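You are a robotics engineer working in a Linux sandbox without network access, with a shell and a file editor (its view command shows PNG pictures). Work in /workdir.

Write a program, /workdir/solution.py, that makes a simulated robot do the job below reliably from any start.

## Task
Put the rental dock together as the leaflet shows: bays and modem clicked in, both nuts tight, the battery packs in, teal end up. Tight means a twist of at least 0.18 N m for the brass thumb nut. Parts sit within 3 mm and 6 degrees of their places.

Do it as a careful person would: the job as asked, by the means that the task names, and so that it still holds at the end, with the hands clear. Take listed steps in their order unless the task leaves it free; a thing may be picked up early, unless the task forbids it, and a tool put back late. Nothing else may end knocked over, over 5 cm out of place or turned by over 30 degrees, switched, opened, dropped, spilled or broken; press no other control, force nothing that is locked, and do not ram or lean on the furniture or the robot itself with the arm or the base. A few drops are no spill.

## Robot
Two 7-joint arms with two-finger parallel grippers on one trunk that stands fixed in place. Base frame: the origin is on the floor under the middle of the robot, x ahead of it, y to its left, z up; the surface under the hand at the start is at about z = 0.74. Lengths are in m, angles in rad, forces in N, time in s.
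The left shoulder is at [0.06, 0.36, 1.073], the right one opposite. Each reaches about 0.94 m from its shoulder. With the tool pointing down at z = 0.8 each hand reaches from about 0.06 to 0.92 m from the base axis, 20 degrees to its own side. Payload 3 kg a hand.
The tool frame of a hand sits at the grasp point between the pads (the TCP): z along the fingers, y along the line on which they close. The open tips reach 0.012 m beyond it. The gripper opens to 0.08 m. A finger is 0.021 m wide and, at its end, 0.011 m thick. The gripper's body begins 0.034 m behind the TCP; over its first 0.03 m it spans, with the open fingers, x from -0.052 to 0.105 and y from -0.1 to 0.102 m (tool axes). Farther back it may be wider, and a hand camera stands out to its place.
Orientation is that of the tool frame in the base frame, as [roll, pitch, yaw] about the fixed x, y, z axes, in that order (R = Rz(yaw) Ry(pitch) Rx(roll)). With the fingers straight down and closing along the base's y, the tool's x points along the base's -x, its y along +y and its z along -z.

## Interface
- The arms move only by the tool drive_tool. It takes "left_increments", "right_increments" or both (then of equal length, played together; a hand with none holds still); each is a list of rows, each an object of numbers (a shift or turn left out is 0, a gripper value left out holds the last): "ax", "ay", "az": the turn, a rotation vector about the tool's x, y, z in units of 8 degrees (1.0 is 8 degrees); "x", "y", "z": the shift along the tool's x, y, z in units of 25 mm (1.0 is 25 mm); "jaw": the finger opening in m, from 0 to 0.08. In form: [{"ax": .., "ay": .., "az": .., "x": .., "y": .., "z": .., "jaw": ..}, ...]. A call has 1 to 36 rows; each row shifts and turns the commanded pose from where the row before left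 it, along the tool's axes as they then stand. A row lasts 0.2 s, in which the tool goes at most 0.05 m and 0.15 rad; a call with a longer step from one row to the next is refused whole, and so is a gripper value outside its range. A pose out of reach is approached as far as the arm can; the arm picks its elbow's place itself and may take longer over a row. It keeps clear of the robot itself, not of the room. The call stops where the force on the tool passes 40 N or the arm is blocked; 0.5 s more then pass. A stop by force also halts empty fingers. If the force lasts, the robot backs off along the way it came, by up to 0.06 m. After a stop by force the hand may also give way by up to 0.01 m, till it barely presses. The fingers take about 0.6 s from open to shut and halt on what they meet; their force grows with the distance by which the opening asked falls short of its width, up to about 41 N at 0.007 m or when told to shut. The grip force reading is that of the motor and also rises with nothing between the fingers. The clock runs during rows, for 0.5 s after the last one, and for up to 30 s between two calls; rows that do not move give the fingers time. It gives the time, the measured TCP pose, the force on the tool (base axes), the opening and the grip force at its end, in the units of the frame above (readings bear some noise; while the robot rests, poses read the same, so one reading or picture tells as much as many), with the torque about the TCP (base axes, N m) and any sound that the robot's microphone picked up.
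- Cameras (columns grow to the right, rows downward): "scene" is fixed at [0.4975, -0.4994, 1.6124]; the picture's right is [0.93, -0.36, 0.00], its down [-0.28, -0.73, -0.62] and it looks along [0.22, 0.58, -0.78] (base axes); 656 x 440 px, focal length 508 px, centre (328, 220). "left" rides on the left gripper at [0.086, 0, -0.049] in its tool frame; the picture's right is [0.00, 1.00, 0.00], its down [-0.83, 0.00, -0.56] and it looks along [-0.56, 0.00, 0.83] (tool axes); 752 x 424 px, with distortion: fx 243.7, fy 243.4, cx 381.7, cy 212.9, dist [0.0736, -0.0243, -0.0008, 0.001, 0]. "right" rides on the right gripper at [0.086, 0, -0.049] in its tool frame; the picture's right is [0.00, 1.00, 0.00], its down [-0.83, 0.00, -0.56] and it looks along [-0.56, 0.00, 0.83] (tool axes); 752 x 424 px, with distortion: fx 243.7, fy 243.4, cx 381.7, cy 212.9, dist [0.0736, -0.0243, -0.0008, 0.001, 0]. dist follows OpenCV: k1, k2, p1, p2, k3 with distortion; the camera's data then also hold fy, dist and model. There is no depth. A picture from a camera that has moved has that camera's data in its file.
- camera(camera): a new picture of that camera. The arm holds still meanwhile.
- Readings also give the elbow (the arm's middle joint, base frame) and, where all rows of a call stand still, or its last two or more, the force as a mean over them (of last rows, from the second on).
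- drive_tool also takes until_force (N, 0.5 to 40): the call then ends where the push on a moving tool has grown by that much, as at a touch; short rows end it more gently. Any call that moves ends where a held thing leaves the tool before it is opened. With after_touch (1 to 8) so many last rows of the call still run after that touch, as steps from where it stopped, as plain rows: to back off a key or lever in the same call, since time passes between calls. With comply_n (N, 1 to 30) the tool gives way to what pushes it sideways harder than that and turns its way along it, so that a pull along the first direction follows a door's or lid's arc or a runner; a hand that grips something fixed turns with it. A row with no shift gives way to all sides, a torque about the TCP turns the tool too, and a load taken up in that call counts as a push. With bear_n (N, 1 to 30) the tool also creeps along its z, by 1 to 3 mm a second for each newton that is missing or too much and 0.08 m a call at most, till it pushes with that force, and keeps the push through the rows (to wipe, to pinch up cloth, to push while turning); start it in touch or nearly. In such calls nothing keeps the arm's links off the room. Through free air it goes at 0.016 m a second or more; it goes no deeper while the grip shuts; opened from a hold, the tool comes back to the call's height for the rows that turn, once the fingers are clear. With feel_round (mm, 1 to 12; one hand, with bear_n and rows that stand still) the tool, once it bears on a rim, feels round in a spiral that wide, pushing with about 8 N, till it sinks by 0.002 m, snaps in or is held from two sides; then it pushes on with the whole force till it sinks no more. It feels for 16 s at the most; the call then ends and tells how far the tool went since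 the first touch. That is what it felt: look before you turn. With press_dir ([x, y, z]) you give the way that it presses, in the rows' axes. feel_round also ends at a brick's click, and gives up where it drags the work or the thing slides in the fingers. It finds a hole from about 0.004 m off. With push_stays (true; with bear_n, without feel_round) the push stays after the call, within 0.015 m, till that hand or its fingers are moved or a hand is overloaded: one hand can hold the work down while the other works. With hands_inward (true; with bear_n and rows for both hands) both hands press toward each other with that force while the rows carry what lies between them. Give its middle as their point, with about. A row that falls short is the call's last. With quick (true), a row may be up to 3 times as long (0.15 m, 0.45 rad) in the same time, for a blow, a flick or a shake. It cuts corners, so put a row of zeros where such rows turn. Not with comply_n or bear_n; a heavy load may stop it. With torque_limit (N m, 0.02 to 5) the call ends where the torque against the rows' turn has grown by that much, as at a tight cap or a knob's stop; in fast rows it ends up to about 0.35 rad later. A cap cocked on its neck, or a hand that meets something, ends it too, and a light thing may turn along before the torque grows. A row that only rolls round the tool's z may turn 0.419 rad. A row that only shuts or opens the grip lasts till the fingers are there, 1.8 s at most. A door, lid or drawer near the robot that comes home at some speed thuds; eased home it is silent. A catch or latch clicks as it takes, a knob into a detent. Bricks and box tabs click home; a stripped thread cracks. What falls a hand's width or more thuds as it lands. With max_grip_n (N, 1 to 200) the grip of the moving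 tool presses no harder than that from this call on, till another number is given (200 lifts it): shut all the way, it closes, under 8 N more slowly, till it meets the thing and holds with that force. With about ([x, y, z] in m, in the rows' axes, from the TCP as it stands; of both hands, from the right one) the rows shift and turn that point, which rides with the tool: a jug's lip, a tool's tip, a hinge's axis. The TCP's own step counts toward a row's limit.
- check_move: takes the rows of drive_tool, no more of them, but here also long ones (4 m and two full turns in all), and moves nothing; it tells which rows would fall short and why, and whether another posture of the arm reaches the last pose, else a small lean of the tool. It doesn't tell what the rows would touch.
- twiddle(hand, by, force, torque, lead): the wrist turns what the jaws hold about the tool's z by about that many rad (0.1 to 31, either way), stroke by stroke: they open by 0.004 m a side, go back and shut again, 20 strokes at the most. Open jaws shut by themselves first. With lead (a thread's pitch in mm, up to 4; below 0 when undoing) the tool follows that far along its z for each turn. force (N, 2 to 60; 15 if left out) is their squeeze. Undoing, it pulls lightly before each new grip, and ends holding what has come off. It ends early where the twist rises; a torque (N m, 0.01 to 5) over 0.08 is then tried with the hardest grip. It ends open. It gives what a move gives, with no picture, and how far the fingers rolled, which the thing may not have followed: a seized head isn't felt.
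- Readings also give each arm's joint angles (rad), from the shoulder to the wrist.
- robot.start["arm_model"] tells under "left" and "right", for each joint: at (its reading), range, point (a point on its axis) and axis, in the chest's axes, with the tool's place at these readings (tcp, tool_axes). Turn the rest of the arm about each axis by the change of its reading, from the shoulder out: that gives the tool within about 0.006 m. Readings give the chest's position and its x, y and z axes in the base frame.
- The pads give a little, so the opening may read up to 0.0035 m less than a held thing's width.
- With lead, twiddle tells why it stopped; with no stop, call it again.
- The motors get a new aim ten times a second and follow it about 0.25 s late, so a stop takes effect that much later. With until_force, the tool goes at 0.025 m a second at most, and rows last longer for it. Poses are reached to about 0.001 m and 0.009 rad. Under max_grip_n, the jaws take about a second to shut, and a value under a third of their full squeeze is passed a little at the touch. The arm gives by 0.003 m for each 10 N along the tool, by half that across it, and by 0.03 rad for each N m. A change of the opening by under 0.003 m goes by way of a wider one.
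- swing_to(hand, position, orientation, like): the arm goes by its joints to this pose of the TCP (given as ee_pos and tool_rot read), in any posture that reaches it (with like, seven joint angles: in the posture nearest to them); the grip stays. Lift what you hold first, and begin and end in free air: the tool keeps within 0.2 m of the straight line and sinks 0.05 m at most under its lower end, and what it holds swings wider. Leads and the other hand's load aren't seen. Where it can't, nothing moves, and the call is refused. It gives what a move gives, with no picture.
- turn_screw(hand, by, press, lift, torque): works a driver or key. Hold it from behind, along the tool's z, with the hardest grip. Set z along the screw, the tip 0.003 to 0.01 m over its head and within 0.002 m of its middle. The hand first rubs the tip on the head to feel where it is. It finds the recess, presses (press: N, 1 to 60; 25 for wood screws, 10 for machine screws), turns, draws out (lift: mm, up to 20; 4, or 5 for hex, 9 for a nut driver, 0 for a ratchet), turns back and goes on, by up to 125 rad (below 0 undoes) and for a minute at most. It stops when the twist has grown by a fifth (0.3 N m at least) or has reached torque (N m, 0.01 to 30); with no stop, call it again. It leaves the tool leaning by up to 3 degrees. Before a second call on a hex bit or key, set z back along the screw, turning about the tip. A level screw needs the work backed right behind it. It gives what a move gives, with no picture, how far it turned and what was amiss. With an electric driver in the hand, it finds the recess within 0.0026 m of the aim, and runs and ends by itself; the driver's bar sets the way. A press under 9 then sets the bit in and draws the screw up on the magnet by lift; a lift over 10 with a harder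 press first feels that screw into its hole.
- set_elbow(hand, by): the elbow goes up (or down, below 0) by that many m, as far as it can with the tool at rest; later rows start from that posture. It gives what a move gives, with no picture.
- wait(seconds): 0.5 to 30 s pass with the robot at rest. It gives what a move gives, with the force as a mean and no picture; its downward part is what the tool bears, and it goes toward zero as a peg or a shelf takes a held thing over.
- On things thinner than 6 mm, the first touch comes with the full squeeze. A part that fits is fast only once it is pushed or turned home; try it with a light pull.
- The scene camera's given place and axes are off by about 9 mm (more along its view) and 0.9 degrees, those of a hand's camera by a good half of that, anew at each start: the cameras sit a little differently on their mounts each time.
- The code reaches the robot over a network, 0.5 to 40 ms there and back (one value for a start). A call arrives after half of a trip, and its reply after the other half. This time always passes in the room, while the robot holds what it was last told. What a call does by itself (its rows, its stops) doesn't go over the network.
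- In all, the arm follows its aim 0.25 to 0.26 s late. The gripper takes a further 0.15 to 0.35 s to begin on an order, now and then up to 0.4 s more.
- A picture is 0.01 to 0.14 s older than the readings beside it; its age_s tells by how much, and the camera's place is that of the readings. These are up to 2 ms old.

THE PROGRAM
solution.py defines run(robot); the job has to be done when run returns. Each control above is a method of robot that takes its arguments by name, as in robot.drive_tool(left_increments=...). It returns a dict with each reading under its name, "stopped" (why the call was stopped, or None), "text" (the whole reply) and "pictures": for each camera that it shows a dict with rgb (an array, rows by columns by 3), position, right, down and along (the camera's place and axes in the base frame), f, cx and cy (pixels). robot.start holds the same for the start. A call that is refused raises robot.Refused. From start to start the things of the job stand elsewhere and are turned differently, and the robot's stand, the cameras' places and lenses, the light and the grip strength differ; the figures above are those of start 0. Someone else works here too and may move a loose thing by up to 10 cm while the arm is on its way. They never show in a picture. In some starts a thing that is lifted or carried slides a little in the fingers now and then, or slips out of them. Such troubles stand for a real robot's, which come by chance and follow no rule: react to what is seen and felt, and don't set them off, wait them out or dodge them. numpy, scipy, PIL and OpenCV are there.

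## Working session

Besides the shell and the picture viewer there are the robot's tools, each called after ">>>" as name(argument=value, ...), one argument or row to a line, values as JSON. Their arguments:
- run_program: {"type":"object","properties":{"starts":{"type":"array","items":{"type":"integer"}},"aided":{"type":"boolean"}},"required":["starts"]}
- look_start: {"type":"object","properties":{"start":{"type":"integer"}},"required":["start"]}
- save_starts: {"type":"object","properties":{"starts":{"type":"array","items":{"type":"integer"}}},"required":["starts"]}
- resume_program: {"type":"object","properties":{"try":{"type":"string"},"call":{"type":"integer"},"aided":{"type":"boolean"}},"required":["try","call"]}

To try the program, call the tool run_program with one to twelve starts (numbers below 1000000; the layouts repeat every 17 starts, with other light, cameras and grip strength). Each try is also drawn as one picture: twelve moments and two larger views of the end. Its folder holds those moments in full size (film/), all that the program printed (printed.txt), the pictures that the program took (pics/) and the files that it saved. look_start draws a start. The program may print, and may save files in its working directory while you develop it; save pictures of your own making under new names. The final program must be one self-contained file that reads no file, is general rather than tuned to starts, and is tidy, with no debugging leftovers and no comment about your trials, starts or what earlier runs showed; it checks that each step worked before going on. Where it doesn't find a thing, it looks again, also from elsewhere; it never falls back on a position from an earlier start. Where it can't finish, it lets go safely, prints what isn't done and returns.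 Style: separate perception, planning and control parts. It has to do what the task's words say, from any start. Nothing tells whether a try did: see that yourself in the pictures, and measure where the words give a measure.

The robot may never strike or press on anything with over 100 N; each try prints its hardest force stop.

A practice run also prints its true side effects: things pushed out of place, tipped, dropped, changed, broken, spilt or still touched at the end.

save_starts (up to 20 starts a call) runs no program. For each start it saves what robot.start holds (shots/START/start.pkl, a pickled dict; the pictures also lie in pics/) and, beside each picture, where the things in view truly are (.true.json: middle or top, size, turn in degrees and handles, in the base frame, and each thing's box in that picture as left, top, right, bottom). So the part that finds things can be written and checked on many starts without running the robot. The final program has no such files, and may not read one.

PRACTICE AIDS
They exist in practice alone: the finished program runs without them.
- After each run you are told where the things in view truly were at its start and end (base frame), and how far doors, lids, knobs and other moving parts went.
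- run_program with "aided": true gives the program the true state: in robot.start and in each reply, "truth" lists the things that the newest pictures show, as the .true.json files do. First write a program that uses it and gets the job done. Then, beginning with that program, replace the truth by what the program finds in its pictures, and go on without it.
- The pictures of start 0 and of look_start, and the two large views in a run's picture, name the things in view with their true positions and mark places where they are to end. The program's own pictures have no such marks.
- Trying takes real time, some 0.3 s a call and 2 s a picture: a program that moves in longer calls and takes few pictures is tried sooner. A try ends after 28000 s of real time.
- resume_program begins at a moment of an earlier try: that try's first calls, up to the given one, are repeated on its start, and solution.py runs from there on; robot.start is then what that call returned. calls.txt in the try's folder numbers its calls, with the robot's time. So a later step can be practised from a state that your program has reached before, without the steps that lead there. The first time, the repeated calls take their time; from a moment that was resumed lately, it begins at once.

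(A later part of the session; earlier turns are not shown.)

```bash
cd /workdir && cat src/20_perception.py
```

```text
# ======================================================================================
# Perception: the drawings are fitted to the hand cameras' pictures.
# ======================================================================================

OPPONENT = np.array([[0.25, 0.25, 0.25], [0.707, 0, -0.707], [-0.408, 0.816, -0.408]], np.float32)
PALETTE = np.array(list(COLOURS.values()), np.float32)
HAND_MATERIAL = MATERIALS.index("hand")
UNMODELLED = [MATERIALS.index("room"), MATERIALS.index("table")]
GLOSSY = [MATERIALS.index("black"), MATERIALS.index("teal")]
FARTHEST = 0.55  # pictures from farther away than this tell too little


def tone(rgb):
    """Brightness and two colour ratios, all as logarithms."""
    return np.log(np.maximum(rgb, 0) + 6) @ OPPONENT.T


class Camera:
    """A hand's camera; mount is how it sits compared with what the robot reports."""

    def __init__(self):
        self.mount = np.eye(4)
        self.gain = np.ones(3, np.float32)


class View:
    """One picture, balanced on the board's wood, with the fingers that show in it."""

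    def __init__(self, picture, camera, fingers):
        self.camera, self.fingers = camera, fingers
        self.reported = shift(picture["position"])
        axes = np.column_stack([picture["right"], picture["down"], picture["along"]])
        self.reported[:3, :3] = Rotation.from_matrix(axes).as_matrix()
        self.focal = np.array([picture["f"], picture.get("fy", picture["f"])])
        self.centre = np.array([picture["cx"], picture["cy"]]) - 0.5
        self.distortion = np.array(picture.get("dist", np.zeros(5)), float)
        rgb = cv2.GaussianBlur(np.asarray(picture["rgb"], np.float32), (0, 0), 0.6)
        red, green, blue = rgb[::4, ::4].reshape(-1, 3).T
        wood = (red > 60) & (abs(green - 0.76 * red) < 0.1 * red) & (abs(blue - 0.5 * red) < 0.14 * red)
        if wood.sum() > 1500:
            seen = np.array([np.percentile(channel[wood], 70) for channel in (red, green, blue)])
            camera.gain = (COLOURS["wood"] / seen).astype(np.float32)
        self.rgb = rgb * camera.gain

    @property
    def pose(self):
        return self.reported @ self.camera.mount

    def project(self, points):
        """Pixel places of points; those behind the camera land far outside the picture."""
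        inward = inverse(self.pose).astype(points.dtype)
        x, y, depth = inward[:3, :3] @ points.reshape(-1, 3).T + inward[:3, 3:]
        x, y = x / np.maximum(depth, 1e-3), y / np.maximum(depth, 1e-3)
        k1, k2, p1, p2 = self.distortion[:4].tolist()
        r2 = np.minimum(x * x + y * y, 3.6)
        radial = 1 + r2 * (k1 + k2 * r2) + 2 * p1 * y + 2 * p2 * x
        pixels = np.stack([(x * radial + p2 * r2) * self.focal[0] + self.centre[0],
                           (y * radial + p1 * r2) * self.focal[1] + self.centre[1]], -1)
        return pixels.reshape(*points.shape[:-1], 2)

    def rays(self, step):
        """Directions through a grid of pixels."""
        height, width = self.rgb.shape[:2]
        grid = np.stack(np.meshgrid(np.arange(0, width, step), np.arange(0, height, step)), -1) + (step - 1) / 2
        flat = cv2.undistortPoints(((grid - self.centre) / self.focal).reshape(-1, 1, 2), np.eye(3), self.distortion)
        return unit(np.dstack([flat.reshape(grid.shape), np.ones(grid.shape[:2])])) @ self.pose[:3, :3].T

    def contains(self, pixels, border=0):
        (height, width), column, row = self.rgb.shape[:2], pixels[..., 0], pixels[..., 1]
        return (column >= border) & (row >= border) & (column < width - border) & (row < height - border)


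Hits = namedtuple("Hits", "distance material owner solid normal")


def crossings(lows, highs, rays):
    """How far from the origin rays enter and leave the slabs of boxes: by axis, box and ray."""
    reciprocal = (1 / rays.T[:, None]).astype(np.float32, order="C")
    a, b = (corners.T[..., None].astype(np.float32) * reciprocal for corners in (lows, highs))
    return np.minimum(a, b), np.maximum(a, b)


def cast(things, origin, directions):
    """What each ray from the origin meets first."""
    count = len(directions)
    hits = Hits(np.full(count, np.inf), np.zeros(count, int), np.full(count, -1), np.full(count, -1),
                np.tile(Z, (count, 1)))
    for owner, thing in enumerate(things):
        shape, rotation = thing.shape, thing.pose[:3, :3]
        start, rays = (origin - thing.pose[:3, 3]) @ rotation, directions @ rotation + 1e-12
        near, far = crossings(shape.low[None] - start, shape.high[None] - start, rays)
        chosen = np.flatnonzero(near.max(0)[0] < np.minimum(far.min(0)[0], hits.distance))
        if not len(chosen):
            continue
        rays = rays[chosen]
        near, far = crossings(shape.lows - start, shape.highs - start, rays)
        offsets = (start - (shape.lows + shape.highs) / 2)[:, :2]
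        for k in np.flatnonzero(shape.rounds):
            square = dot(rays[:, :2], rays[:, :2])
            closest = -rays[:, :2] @ offsets[k] / square
            radius = (shape.highs[k, 0] - shape.lows[k, 0]) / 2
            half = np.sqrt(np.maximum(closest ** 2 - (offsets[k] @ offsets[k] - radius ** 2) / square, 0))
            near[:2, k], far[:2, k] = closest - half, closest + half
        entry = near.max(0)
        entry[(entry >= far.min(0)) | (entry <= 0)] = np.inf
        distance = entry.min(0)
        nearer = np.flatnonzero(distance < hits.distance[chosen])
        chosen, solid, distance, rays = chosen[nearer], entry[:, nearer].argmin(0), distance[nearer], rays[nearer]
        axis = near[:, solid, nearer].argmax(0)
        normal = -np.eye(3)[axis] * np.sign(rays)
        curved = shape.rounds[solid] & (axis < 2)
        normal[curved, :2] = unit(offsets[solid] + rays[:, :2] * distance[:, None])[curved]
        hits.distance[chosen], hits.material[chosen] = distance, shape.materials[solid]
        hits.owner[chosen], hits.solid[chosen] = owner, solid
        hits.normal[chosen] = normal @ rotation.T
    return hits


def mirrors(hits, rays):
    """Where rays graze a glossy face, which then shows the colours of other things."""
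    return np.isin(hits.material, GLOSSY) & (abs(dot(hits.normal, rays)) < 0.3)


def tone_step(inside, outside, rays, backdrop):
    """The change of tone across edges; between materials, brightness counts only if it differs much.

    Where the drawings do not tell what shows outside, the colours of the backdrop stand in."""
    inner, outer = (PALETTE[hits.material] * (0.65 + 0.35 * np.maximum(hits.normal[:, 2:], -0.4))
                    for hits in (inside, outside))
    unknown = np.isin(outside.material, UNMODELLED) | mirrors(outside, rays)
    step = tone(np.where(unknown[:, None], backdrop, outer)) - tone(inner)
    step[:, 0] *= np.where(inside.material == outside.material, 1, np.clip(2.5 * abs(step[:, 0]) - 0.9, 0, 1))
    return step


# An outline's normals are one pixel long, and longer close up, where the drawings' slack shows.
Outline = namedtuple("Outline", "points pixels normals contrast")
SLACK = 0.4 * MM


def edge_aspect(edges, eye):
    """For edges seen from eye: the way across each in the picture, and how many of its faces show."""
    to_eye = unit(eye[..., None, :] - edges.point)
    across = unit(np.cross(edges.along, to_eye))
    across[dot(across, edges.first + edges.second) < 0] *= -1
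    faces = 1 * (dot(edges.first, to_eye) > 0) + (dot(edges.second, to_eye) > 0) + ~edges.first.any(1)
    return across, faces * (abs(dot(edges.along, to_eye)) < 0.97)


def outline(thing, view, others):
    """The points of a thing's edges that should show in a view, with the colour step there."""
    edges, eye = thing.shape.edges, view.pose[:3, 3]
    across, faces = edge_aspect(edges, apply(inverse(thing.pose), eye))
    corner, crease = edges.first + edges.second, faces[:, None] == 2
    points = apply(thing.pose, edges.point + edges.radius[:, None] * np.where(crease, unit(corner), across))
    keep = (faces > 0) & view.contains(view.project(points), 5) & (np.linalg.norm(points - eye, axis=1) < FARTHEST)
    sharp = apply(thing.pose, edges.point + edges.radius[:, None]
                  * np.where(corner.any(1)[:, None], corner, across))[keep]
    points = points[keep]
    across, along = (vectors[keep] @ thing.pose[:3, :3].T for vectors in (across, edges.along))
    distance = np.linalg.norm(sharp - eye, axis=1)
    aside = across * distance[:, None] / view.focal[0]
    scene = [thing, *others, *view.fingers]
    hits = cast(scene, eye, unit(np.vstack([sharp - aside, sharp + aside]) - eye))
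    inside, outside = map(Hits._make, zip(*(np.split(field, 2) for field in hits)))
    pixels = view.project(points)
    normals = unit(view.project(points + 1e-4 * along) - pixels)[:, ::-1] * (1, -1)
    normals[dot(normals, view.project(points + 1e-4 * across) - pixels) < 0] *= -1
    column, row = np.round(pixels + 4 * normals).astype(int).T
    rays = unit(sharp - eye)
    contrast = tone_step(inside, outside, rays, view.rgb[row, column])
    shows = (inside.owner == 0) & (outside.distance > distance - 5 * MM) & (inside.solid == edges.solid[keep])
    shows &= (outside.material != HAND_MATERIAL) & (np.linalg.norm(contrast, axis=1) > 0.08)
    shows &= ~(mirrors(inside, rays) & (thing.shape is PACK))
    normals *= np.hypot(1, SLACK * view.focal[0] / distance[:, None])
    return Outline(points[shows], pixels[shows], normals[shows], contrast[shows])


def find_edges(view, line, reach):
    """How far along its normal each outline point finds its colour step, and whether it does."""
    if not len(line.points):
        return np.zeros(0), np.zeros(0, bool)
    places = np.arange(-reach - 1.5, reach + 1.6, 0.5)
    grid = line.pixels[:, None] + places[:, None] * line.normals[:, None]
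    sideways = line.normals[:, None, ::-1] * (1, -1)
    profile = sum(cv2.remap(view.rgb, (grid + side * sideways).astype(np.float32), None, cv2.INTER_CUBIC)
                  for side in (-1, 0, 1)) / 3
    light, tones, places = abs(profile) ** 1.5 @ OPPONENT.T, tone(profile), places[3:-3]
    strength = np.linalg.norm(light[:, 3:-1] - light[:, 1:-3], axis=2)
    before, here, after = strength[:, :-2], strength[:, 1:-1], strength[:, 2:]
    contrast = line.contrast[:, None]
    evidence = dot(tones[:, 6:] - tones[:, :-6], contrast) / dot(contrast, contrast)
    peaks = (here >= before) & (here > after) & (evidence > 0.2)
    merit = np.where(peaks, np.minimum(evidence, 0.8) * here ** (2 / 3), 0) * np.exp(-(places / reach) ** 2)
    rows, best = np.arange(len(merit)), merit.argmax(1)
    before, here, after = before[rows, best], here[rows, best], after[rows, best]
    return places[best] + 0.25 * (before - after) / np.minimum(before - 2 * here + after, -1e-6), peaks[rows, best]


def outlines(things, view, others):
    """The joint outline of things that may hide each other."""
    lines = [outline(thing, view, [other for other in (*things, *others) if other is not thing]) for thing in things]
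    return Outline(*map(np.concatenate, zip(*lines)))


def agreement(things, views, others):
    """How many points of the things' outline the pictures confirm, and how many they should."""
    confirmed = []
    for view in views:
        offsets, found = find_edges(view, outlines(things, view, others), 2)
        confirmed.extend(found & (abs(offsets) < 1.2))
    return sum(confirmed), len(confirmed)


MOUNT_SPREAD = np.array([8 * MM] * 3 + [0.015] * 3)


def refine(things, views, others, spread, reaches=(4, 2, 2), frame=None, cameras=()):
    """Moves things as one, and the mounts of the cameras named, till their outline lies on the edges.

    spread tells how far they may shift along and turn about the axes of frame."""
    frame = shift(things[0].middle) if frame is None else frame
    within, mounts = [inverse(frame) @ thing.pose for thing in things], [camera.mount for camera in cameras]
    stiffness = np.diag(np.concatenate([spread] + [MOUNT_SPREAD] * len(cameras)) ** -2.0)
    state = np.zeros(len(stiffness))
    for reach in reaches:
        gaps, slopes = [], []
        for view in views:
            line = outlines(things, view, others)
            offsets, found = find_edges(view, line, reach)
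            points, pixels, normals = line.points[found], line.pixels[found], line.normals[found]
            normals /= dot(normals, normals)[:, None]
            gradient = np.stack([dot(view.project(points + 1e-5 * axis) - pixels, normals) / 1e-5
                                 for axis in (X, Y, Z)], -1)
            moved = frame @ shift(state[:3])
            movers = [(moved, 1)] + [(view.pose, -(camera is view.camera)) for camera in cameras]
            slopes.append(np.hstack([sign * part @ pose[:3, :3] for pose, sign in movers
                                     for part in (gradient, np.cross(points - pose[:3, 3], gradient))]))
            gaps.append(offsets[found])
        gaps, slopes = np.concatenate(gaps), np.concatenate(slopes)
        step = np.zeros(len(state))
        for scale in np.geomspace(reach, 0.35 * reach, 8):
            weights = 1 / (1 + ((gaps - slopes @ step) / scale) ** 2) ** 2
            information = slopes.T @ (slopes * weights[:, None]) + stiffness
            step = np.linalg.solve(information, slopes.T @ (weights * gaps) - stiffness @ state)
        state += step
        for thing, pose in zip(things, within):
            thing.pose = frame @ nudge(state[:6]) @ pose
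        for index, (camera, mount) in enumerate(zip(cameras, mounts), 1):
            camera.mount = mount @ nudge(state[6 * index:6 * index + 6])


def nearest_views(views, point, border=0, count=6):
    """The views that show a point from nearest."""
    showing = [view for view in views if view.contains(view.project(point), border)]
    return sorted(showing, key=lambda view: np.linalg.norm(view.pose[:3, 3] - point))[:count]


TONE_LOW, TONE_STEP, TONE_BINS = np.array([1.6, -1.3, -0.4]), np.array([0.15, 0.05, 0.025]), (18, 64, 64)


def colour_bins(rgb):
    return np.ravel_multi_index(np.moveaxis(((tone(rgb) - TONE_LOW) / TONE_STEP).astype(int), -1, 0), TONE_BINS, "clip")


def colour_shares(bins, blur):
    counts = np.bincount(bins, minlength=np.prod(TONE_BINS)).reshape(TONE_BINS).astype(np.float32)
    return gaussian_filter(counts, blur).ravel() / len(bins)


@lru_cache(None)
def usual_colours(material, count=40000):
    """How often a material shows each colour: in light and shade, tinted by the wood, with a sheen of other things."""
    random, light = np.random.default_rng(0), (PALETTE / 255) ** 2.2
    around = light[[MATERIALS.index(name) for name in ("wood", "teal", "steel", "steel")]]
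    around /= around.mean(1, keepdims=True)
    shade = np.exp(random.normal(0.15, 0.3, (count, 1)) - random.exponential(0.9, (count, 1)))
    tint = around[0] ** random.normal(0, 0.1, (count, 1))
    sheen = around[random.integers(4, size=count)] * (random.exponential(1, (count, 1)) ** 2 - 0.15)
    mixed = light[material] * shade * tint + sheen * SHEEN.get(MATERIALS[material], 0.004)
< truncated lines 281-428 >
...rt, [0 * Z, X])
    return [pose @ middle @ turn(axis * np.pi) @ inverse(middle) for axis in axes]


def parallelism(part, poses, pose):
    """The cosine of the widest angle between those axes of poses that tell on a part's hull."""
    return abs((poses * pose)[..., :3, 2 * part.round:3].sum(-2)).min(-1)


def proposals(evidence, area, terrain, step, count=20000):
    """Poses round the points above the terrain where a part's colours show; half are level, half turned at random."""
    part, random, wide = evidence.part, np.random.default_rng(0), evidence.part in (COVER, CASE)
    axes = [np.arange(low, high, step) for low, high in (*area.T, BOARD_LEVEL + np.array([0, 0.17]))]
    grid = np.stack(np.meshgrid(*axes), -1).reshape(len(axes[1]), -1, 3)
    grid = grid[(terrain.gaps(grid, terrain.exact) > -0.2 * part.size[2])
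                & (terrain.gaps(grid, terrain.wide) < 0.6 * max(part.size))]
    probes = np.array([0 * X, X, Y, -X, -Y]) * np.median(part.size) * (0.3 if wide else 0.15)
    presence = evidence.presence(grid[:, None] + probes).mean(1)
    chances = np.maximum(presence - min(presence.max() - 0.35, 0.15), 0) ** 3
    level = [turn(Z * yaw) @ stance for yaw in np.arange(0, 2 * np.pi, 0.1)
             for stance in ([UPRIGHT] if wide else [UPRIGHT, ON_BACK, ON_SIDE])]
    poses = np.array(level)[random.integers(len(level), size=count)]
    turns = random.normal(size=(count // 2, 4)) * ((0.15, 0.15, 1, 1) if wide else 1)
    poses[::2, :3, :3] = Rotation.from_quat(turns).as_matrix()
    poses[:, :3, 3] = random.choice(grid, count, p=chances / chances.sum()) + random.uniform(-0.5, 0.5, (count, 3)) * step
    return poses @ shift(-part.middle)


FREE = np.array([3 * MM, 3 * MM, 3 * MM, 0.05, 0.05, 0.08])
RESTING = np.array([3 * MM, 3 * MM, 1e-6, 1e-6, 1e-6, 0.08])
SLIDING = np.array([0.3 * MM, 0.5 * MM, 4 * MM, 0.0005, 0.002, 0.0005])
PIVOTING = np.array([3 * MM, 0.5 * MM, 3 * MM, 0.0005, 0.12, 0.0005])
SEATED = np.array([0.5 * MM, 0.5 * MM, 0.5 * MM, 0.03, 0.03, 0.02])
RESTARTS = np.random.default_rng(0).normal(size=(16, 6)) * np.r_[0, 0, np.linspace(0.7, 2, 14)][:, None]


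def share(things, views, others):
    """The part of the things' outline that the pictures confirm."""
    confirmed, expected = agreement(things, views, others)
    return confirmed / max(expected, 20)


def lies_flat(thing):
    return abs(thing.pose[2, :3]).max() > 1 - 1e-5


def laid_flat(thing, terrain):
    """The thing set exactly on the face and the level that it nearly lies on, or None."""
    axis = abs(thing.pose[2, :3]).argmax()
    up = thing.pose[:3, axis] * np.sign(thing.pose[2, axis])
    middle = shift(thing.middle)
    flat = Thing(thing.shape, middle @ turn(unit(np.cross(up, Z)) * np.arccos(min(up[2], 1)))
                 @ inverse(middle) @ thing.pose)
    drop = min(terrain.under(apply(flat.pose, flat.shape.skin), terrain.exact) - flat.bottom, key=abs)
    flat.pose = shift(Z * drop) @ flat.pose
    return flat if abs(drop) < 6 * MM else None


def overlap(first, second):
    """Whether the middle of either thing lies in the other's hull."""
    return any((abs(apply(inverse(a.pose), apply(b.pose, b.shape.hull.middle)) - a.shape.hull.middle)
                < a.shape.hull.size / 2 + 5 * MM).all() for a, b in ((first, second), (second, first)))


# A sighting's merit adds what its edges and its colours say; share is that of its outline that is confirmed.
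Sighting = namedtuple("Sighting", "merit share thing")


def sightings_near(pose, evidence, others, terrain):
    """Fits a pose and its lookalike to the edges, each both freely and laid flat."""
    part, views = evidence.part, evidence.views_of(pose)
    for guess in lookalikes(part, pose) if views else ():
        free = Thing(part, guess)
        refine([free], views, others, FREE, (9, 5, 3, 2) if max(part.size) > 0.1 else (4, 3, 2))
        flat = laid_flat(free, terrain)
        if flat:
            refine([flat], views, others, RESTING, (4, 3, 2))
        for thing in filter(None, (flat, free)):
            confirmed, expected = agreement([thing], views, others)
            edges = (confirmed - (0.34 if thing is flat else 0.4) * expected) / len(part.corners) / (len(views) + 1)
            colours = evidence.score(thing.pose[None], views)[0]
            yield Sighting(5 * edges + colours, confirmed / max(expected, 20), thing)


def search(part, backdrops, others, area, terrain, likely=()):
    """Sightings of a part at some likely poses and, in any attitude, at the most promising places of an area."""
    evidence, step = Evidence(part, backdrops), np.clip(np.median(part.size) / 6, 5 * MM, 14 * MM)
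    spread = np.repeat([step, np.clip(18 * MM / max(part.size), 0.12, 0.5)], 3)
    likely = [pose for pose in likely if evidence.score(pose[None], evidence.views_of(pose))[0] > -0.1]
    guesses, tried = likely + evidence.best_of(proposals(evidence, area, terrain, step), 16), []
    for score, pose in sorted((evidence.climb(pose, spread, 64) for pose in guesses), key=lambda pair: -pair[0]):
        if score > 0 and len(tried) < 8 and sum(overlap(Thing(part, pose), other) for other in tried) < 5:
            thing = Thing(part, evidence.climb(pose, spread / 2, 300)[1])
            if not any(np.linalg.norm(thing.middle - other.middle) < 3 * MM
                       and parallelism(part, thing.pose, other.pose) > 0.98 for other in tried):
                tried.append(thing)
    return [sighting for pose in likely + [thing.pose for thing in tried]
            for sighting in sightings_near(pose, evidence, others, terrain)]


def rough_case_pose(views, top=CASE):
    """The pose of the case, with its front toward the robot, from a sighting of it or its cover; or None."""
    plain = [Thing(Shape(box("wood", (700, 0), (900, 1400), -8, 0), 500), shift(Z * BOARD_LEVEL))]
    sightings = search(top, {view: backdrop(view, plain) for view in views}, [],
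                       np.array([[0.4, -0.5], [1.0, 0.5]]), Terrain(plain))
    for merit, _, thing in sorted(sightings, key=lambda sighting: -sighting.merit):
        if merit > 0 and tilt(thing.pose) < 0.2 and thing.pose[0, 0] > 0:
            return shift(np.r_[thing.middle[:2], BOARD_LEVEL]) @ turn(Z * heading(thing.pose))
    return None


class World:
    """What is known of the work: the board, the case, the loose parts and those built in."""

    # Shares of confirmed outline: a thing counts as gone; as there; as fairly fitted; as well fitted.
    GONE, SEEN, FAIR, SURE = 0.3, 0.42, 0.55, 0.85
    CONVINCING = 0.15  # the least product of a sighting's merit and share

    def __init__(self):
        self.board = self.case = None
        self.loose, self.built, self.last_seen = [], {}, {}

    def around(self, thing=None):
        return [other for other in (self.board, self.case, *self.built.values(), *self.loose) if other is not thing]

    def terrain(self, without=None):
        return Terrain([*self.around(without), Thing(LEAFLET, self.board.pose)])

    def on_dock(self, thing):
        """Whether some of a thing lies over the case."""
        points = apply(inverse(self.case.pose), thing.points)
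        return (abs(points[:, :2]) < CASE.size[:2] / 2).all(1).any()

    def goal(self, step):
        """Where a step's part is to sit; a host that is the same half turned counts as facing like the case."""
        host = self.built.get(step.host, self.case).pose
        yaw = heading(self.case.pose) + wrap(heading(host) - heading(self.case.pose), np.pi)
        return shift(host[:3, 3]) @ turn(Z * yaw) @ step.place

    def missing(self):
        known = [thing.shape for thing in self.around()]
        return [part for part, count in KIT.items() if known.count(part) < count]

    def spot_case(self, views):
        """Finds the case roughly anywhere in front of the robot."""
        pose = rough_case_pose(views)
        if pose is not None:
            self.case, self.board = Thing(CASE, pose), Thing(BOARD, pose)
        return pose is not None

    def calibrate(self, views, wider_views):
        """Finds the case and the cameras' mounts together, from views all round the case."""
        cameras = list(dict.fromkeys(view.camera for view in views))
        spread = np.array([0.02, 0.02, 0.01, 0.0005, 0.0005, 0.1])
        self.case.pose = shift(np.r_[self.case.pose[:2, 3], BOARD_LEVEL]) @ turn(Z * heading(self.case.pose))
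        for camera in cameras:
            own = [view for view in views if view.camera is camera]
            refine([self.case], own, [], spread, (14, 10, 7, 5, 3, 3, 2, 2), cameras=[camera])
        refine([self.case], views + wider_views, [], spread, (3, 2, 2), cameras=cameras)
        self.board.pose = self.case.pose
        return all(share([self.case], [view for view in views if view.camera is camera], []) > 0.55
                   for camera in cameras)

    def expect_in_stands(self):
        self.loose = [Thing(part, self.board.pose @ place) for part, places in STANDS.items() for place in places]

    def follow(self, thing, views, spreads=None, frame=None, near=None):
        """Fits a thing anew near its last pose or another one, the case with all that is built into it.

        Each further spread has to fit clearly better. Tells whether the pictures show the thing there."""
        group = [thing, *self.built.values()] if thing is self.case else [thing]
        others = [other for other in self.around() if other not in group]
        jump, best, fitted = np.eye(4) if near is None else near @ inverse(thing.pose), 0, []
        frame = shift(thing.middle) if frame is None else frame
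        for rank, spread in enumerate(spreads or [RESTING if lies_flat(thing) else FREE]):
            for count, step in enumerate(RESTARTS[:3 if thing is self.case else None]):
                moved = jump @ frame @ nudge(step * spread) @ inverse(frame)
                trial = [Thing(member.shape, moved @ member.pose) for member in group]
                refine(trial, views, others, spread, (9, 5, 3, 2) if count else (4, 2, 2), moved @ frame)
                merit = share(trial, views, others) * (1 if count else 1.05) - 0.12 * rank
                if merit > best:
                    best, fitted = merit, trial
                if best > self.SURE - 0.12 * rank:
                    break
            if best > self.FAIR:
                break
        for member, found in zip(group, fitted if best > self.SEEN else ()):
            spin = rotation_between(member.pose, found.pose)[2] * member.shape.round
            member.pose = found.pose @ turn(Z * -spin)
        return best > self.SEEN

    def forget(self, thing):
        self.loose.remove(thing)
        self.last_seen[thing.shape] = thing.pose

    def drop_absent(self, views, things):
        """Forgets those of the things that pictures should show well but do not; tells whether there were any."""
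        before = len(self.loose)
        for thing in list(things):
            good = [view for view in nearest_views(views, thing.middle, 50)
                    if np.linalg.norm(view.pose[:3, 3] - thing.middle) < 0.4]
            confirmed, expected = agreement([thing], good, self.around(thing))
            enough = expected >= 0.15 * len(thing.shape.corners) or expected >= 60
            if enough and confirmed < self.GONE * expected and not self.follow(thing, good):
                self.forget(thing)
        return len(self.loose) < before

    def likely_poses(self, part):
        """Where a part is kept, belongs or was last seen, unless one is known to be there."""
        poses = [self.board.pose @ place for place in STANDS.get(part, ())]
        poses += [self.last_seen[part]] if part in self.last_seen else []
        poses += [raised(self.goal(step), step.inside / 2) for step in STEPS
                  if step.part is part and step.host in (None, *self.built)]
        return [pose for pose in poses
                if not any(other.shape is part and overlap(Thing(part, pose), other) for other in self.around())]

    def is_credible(self, thing, views, terrain):
        """Whether a thing that was sighted rests on or in something, is no known one, and shows in two views."""
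        if not (terrain.bears(thing) or any(np.linalg.norm(Thing(thing.shape, pose).middle - thing.middle) < 8 * MM
                                            for pose in self.likely_poses(thing.shape))):
            return False
        witnesses = sum(agreement([thing], [view], self.around())[0] >= 12 for view in views)
        return witnesses > 1 and not any(overlap(thing, other) for other in self.loose)

    def discover(self, parts, views):
        """Takes in the most convincing sighting of any of the parts; tells whether there is one."""
        others, terrain = self.around(), self.terrain()
        backdrops = {view: backdrop(view, others) for view in views}
        area = self.board.pose[:2, 3] + BOARD_AREA + [[-0.03], [0.03]]
        sightings = [sighting for part in parts
                     for sighting in search(part, backdrops, others, area, terrain, self.likely_poses(part))]
        for merit, confirmed, thing in sorted(sightings, key=lambda sighting: -sighting.merit):
            if merit * confirmed > self.CONVINCING and confirmed > self.SEEN and self.is_credible(thing, views, terrain):
                self.loose.append(thing)
                return True
        return False

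    def take_stock(self, views):
        """Checks what is known against the pictures and searches them for what is missing."""
        if not self.follow(self.case, nearest_views(views, self.case.middle, -100)):
            self.follow(self.case, views, near=rough_case_pose(views, COVER if "cover" in self.built else CASE))
        self.drop_absent(views, self.loose)
        for group in ([COVER], [PACK, SIGN], [BAY], [MODEM, NUT]):
            while parts := [part for part in group if part in self.missing()]:
                if not self.discover(parts, views):
                    break

    def adopt(self, step, tolerance):
        """Counts a loose thing as built in if it sits in a step's place; tells whether one does."""
        goal = self.goal(step)
        for thing in self.loose if step.name not in self.built else ():
            miss = thing.middle - apply(goal, step.part.middle)
            miss[2] -= np.clip(miss[2], 0, THREAD_LENGTH + 2 * MM) * (step.part is NUT)
            facing = step.part.half_turn or thing.pose[:3, 0] @ goal[:3, 0] > 0
            if thing.shape is step.part and np.linalg.norm(miss) < tolerance and facing and tilt(thing.pose) < 0.2:
                self.loose.remove(thing)
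                self.built[step.name] = thing
                break
        return step.name in self.built

    def doubt(self, step):
        """Counts a step's part as loose again until it is seen in its place anew."""
        if step.name in self.built:
            self.loose.append(self.built.pop(step.name))
```

```bash
cd /workdir && sed -n 278,432p src/20_perception.py
```

```text
    tint = around[0] ** random.normal(0, 0.1, (count, 1))
    sheen = around[random.integers(4, size=count)] * (random.exponential(1, (count, 1)) ** 2 - 0.15)
    mixed = light[material] * shade * tint + sheen * SHEEN.get(MATERIALS[material], 0.004)
    bins = colour_bins(255 * np.clip(mixed, 0, 1) ** (1 / 2.2))
    return 0.9 * colour_shares(bins, 1) + 0.1 * colour_shares(bins, (2, 4, 4)) + 0.003 / np.prod(TONE_BINS)


Aspects = namedtuple("Aspects", "direction points material area")


@lru_cache(None)
def aspects_of(part, count=500):
    """For directions all round a part: points spread evenly over what shows of it, and its area as seen."""
    aspects, scatter = [], np.arange(4 * count)[:, None] * (0.7548777, 0.5698403) % 1 - 0.5
    for rank in np.arange(400) + 0.5:
        direction = apply(turn(Z * 2.39996 * rank) @ turn(Y * np.arccos(1 - rank / 200)), Z)
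        first = unit(np.cross(direction, np.eye(3)[part.size.argmax()] + 1e-3))
        plane = np.array([first, np.cross(direction, first)])
        extent = abs(plane) @ part.size
        eye, rays = part.middle + direction * 10, unit(scatter * extent @ plane - direction * 10)
        hits = cast([Thing(part, UPRIGHT)], eye, rays)
        chosen = np.resize(np.flatnonzero(hits.owner == 0), count)
        aspects.append((direction, eye + rays[chosen] * hits.distance[chosen, None], hits.material[chosen],
                        extent.prod() * (hits.owner == 0).mean()))
    return Aspects(*(np.array(field, kind) for field, kind in zip(zip(*aspects), (float, np.float32, int, float))))


Backdrop = namedtuple("Backdrop", "colour likelihood depth")


def backdrop(view, things):
    """For a view at half size: each pixel's colour, how well the known things explain it, and how far off they are."""
    rays, size = view.rays(4), (view.rgb.shape[1] // 2, view.rgb.shape[0] // 2)
    hits = cast(things + view.fingers, view.pose[:3, 3], rays.reshape(-1, 3))
    material, depth = (cv2.resize(field.reshape(rays.shape[:2]).astype(np.float32), size, interpolation=cv2.INTER_NEAREST)
                       for field in (hits.material, np.minimum(hits.distance, 2)))
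    colour, likelihood = colour_bins(cv2.resize(view.rgb, size, interpolation=cv2.INTER_AREA)), np.zeros_like(depth)
    for kind in np.unique(material).astype(int):
        shares = colour_shares(colour[material == kind], 0.7)
        if MATERIALS[kind] not in ("room", "hand"):
            shares = np.sqrt(shares * usual_colours(kind))
        likelihood = np.maximum(likelihood, shares[colour] * cv2.dilate(np.uint8(material == kind), None))
    return Backdrop(colour, likelihood, cv2.erode(depth, None) + 6 * MM)


class Evidence:
    """Scores many poses of a part at once by how much better it explains the pixels than the known things do."""

    def __init__(self, part, backdrops):
        self.part, self.aspects, self.maps = part, aspects_of(part), {}
        self.kinds = np.unique(part.materials)
        self.layers = np.searchsorted(self.kinds, self.aspects.material)
        for view, (colour, likelihood, depth) in backdrops.items():
            own = np.array([usual_colours(kind)[colour] for kind in self.kinds])
            doubt = 0.15 * np.maximum(own.max(0), likelihood)
            self.maps[view] = np.log((own + doubt) / (likelihood + doubt)).astype(np.float32) / 2, depth

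    def _read(self, view, points, layers):
        odds, depth = self.maps[view]
        pixels, rays = view.project(points) + 0.5, points - view.pose[:3, 3].astype(np.float32)
        shows = view.contains(pixels)
        cells = ((pixels[..., 1] / 2).astype(int) * depth.shape[1] + (pixels[..., 0] / 2).astype(int)) * shows
        shows &= dot(rays, rays) < depth.take(cells) ** 2
        return odds.take(cells + layers * depth.size) * shows, shows

    def presence(self, points):
        """How much the views speak for some piece of the part at each point, from -1 to 1."""
        layers = np.arange(len(self.kinds))[:, None]
        readings = [self._read(view, points.reshape(-1, 3).astype(np.float32), layers) for view in self.maps]
        presence = sum(odds.max(0) for odds, _ in readings) / (sum(shows for _, shows in readings) + 0.5)
        return presence.reshape(points.shape[:-1])

    def views_of(self, pose):
        return nearest_views(self.maps, apply(pose, self.part.middle), -0.7 * max(self.part.size) / MM / 2)

    def score(self, poses, views, samples=None):
        """The evidence for each pose, as a share of what a part of average outline in full view could have."""
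        total, most = np.zeros(len(poses)), 0.3 / 0.3 ** 2
        rotations, places = poses[:, :3, :3].astype(np.float32), poses[:, None, :3, 3].astype(np.float32)
        for view in views:
            eyes = ((view.pose[:3, 3] - places) @ rotations)[:, 0] - self.part.middle
            aspect = (eyes @ self.aspects.direction.T).argmax(1)
            points = self.aspects.points[aspect, :samples] @ rotations.transpose(0, 2, 1) + places
            odds, _ = self._read(view, points, self.layers[aspect, :samples])
            total, most = total + odds.mean(1) * self.aspects.area[aspect] / dot(eyes, eyes), most + 1 / dot(eyes, eyes)
        return total / most / self.aspects.area.mean()

    def climb(self, pose, spread, samples):
        """A random search round a pose, narrowing down; returns the better of the best pose and its lookalike."""
        random, views = np.random.default_rng(0), self.views_of(pose)
        frame = shift(apply(pose, self.part.middle))
        within, best = inverse(frame) @ pose, np.zeros(6)
        for scale in np.geomspace(1, 0.2, 5):
            steps = best + random.normal(size=(80, 6)) * spread * scale
            moves = np.tile(np.eye(4), (len(steps), 1, 1))
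            moves[:, :3, :3], moves[:, :3, 3] = Rotation.from_rotvec(steps[:, 3:]).as_matrix(), steps[:, :3]
            best = steps[np.argsort(-self.score(frame @ moves @ within, views, samples))[:5]].mean(0)
        poses = np.array(lookalikes(self.part, frame @ nudge(best) @ within))
        scores = self.score(poses, views)
        return scores.max(), poses[scores.argmax()]

    def best_of(self, poses, count):
        """The best scoring of many poses, leaving out those much like a better one."""
        middles = poses[:, :3] @ np.r_[self.part.middle, 1]
        cells, scores, best = np.round(middles[:, :2] / 0.06) @ (100, 1), np.ones(len(poses)), []
        for cell in np.unique(cells):
            members = np.flatnonzero(cells == cell)
            for chunk in np.array_split(members, len(members) // 1500 + 1):
                scores[chunk] += self.score(poses[chunk], self.views_of(poses[members[len(members) // 2]]), 32)
        while len(best) < count and scores.max() > 0:
            best.append(poses[scores.argmax()])
            distance = np.linalg.norm(middles - middles[scores.argmax()], axis=1) / max(self.part.size)
            scores[distance < 0.6] = 1 + (scores[distance < 0.6] - 1) * 0.9
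            scores[(distance < 0.4) & (parallelism(self.part, poses, best[-1]) > 0.85)] = 0
        return best


class Terrain:
    """The height of things over each square millimetre, also widened by two safety margins."""

    CORNER, CELLS = np.array([0.25, -0.8]), (1600, 1000)

    def __init__(self, things):
        self.exact = np.zeros(self.CELLS, np.float32)
        patches = [thing.points[thing.shape.edges.solid == solid]
                   for thing in things for solid in set(thing.shape.edges.solid)]
        for patch in sorted(patches, key=lambda patch: patch[:, 2].max()):
            cells = np.round(np.column_stack(self._cells(patch))).astype(np.int32)
            cv2.fillConvexPoly(self.exact, cv2.convexHull(cells), patch[:, 2].max())
        self.narrow, self.wide = (cv2.dilate(self.exact, cv2.getStructuringElement(cv2.MORPH_ELLIPSE, (size, size)))
                                  for size in (5, 13))

    def _cells(self, points):
        return [((points[..., axis] - self.CORNER[axis]) / MM).astype(np.float32) for axis in (0, 1)]

    def under(self, points, heights):
        return cv2.remap(heights, *np.atleast_2d(*self._cells(points)), cv2.INTER_NEAREST).reshape(points.shape[:-1])

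    def gaps(self, points, heights):
        return points[..., 2] - self.under(points, heights)

    def bears(self, thing):
        """Whether a thing neither floats above the terrain nor is sunk into it."""
        points = apply(thing.pose, thing.shape.skin)
        return self.gaps(points, self.narrow).min() < 4 * MM and (self.gaps(points, self.exact) < -5 * MM).mean() < 0.1


def lookalikes(part, pose):
    """The poses of a part that give its hull the same place."""
    middle = shift(part.hull.middle)
    axes = {CASE: [0 * Z, Z], COVER: [0 * Z, Z]}.get(part, [0 * Z, X])
    return [pose @ middle @ turn(axis * np.pi) @ inverse(middle) for axis in axes]


def parallelism(part, poses, pose):
```

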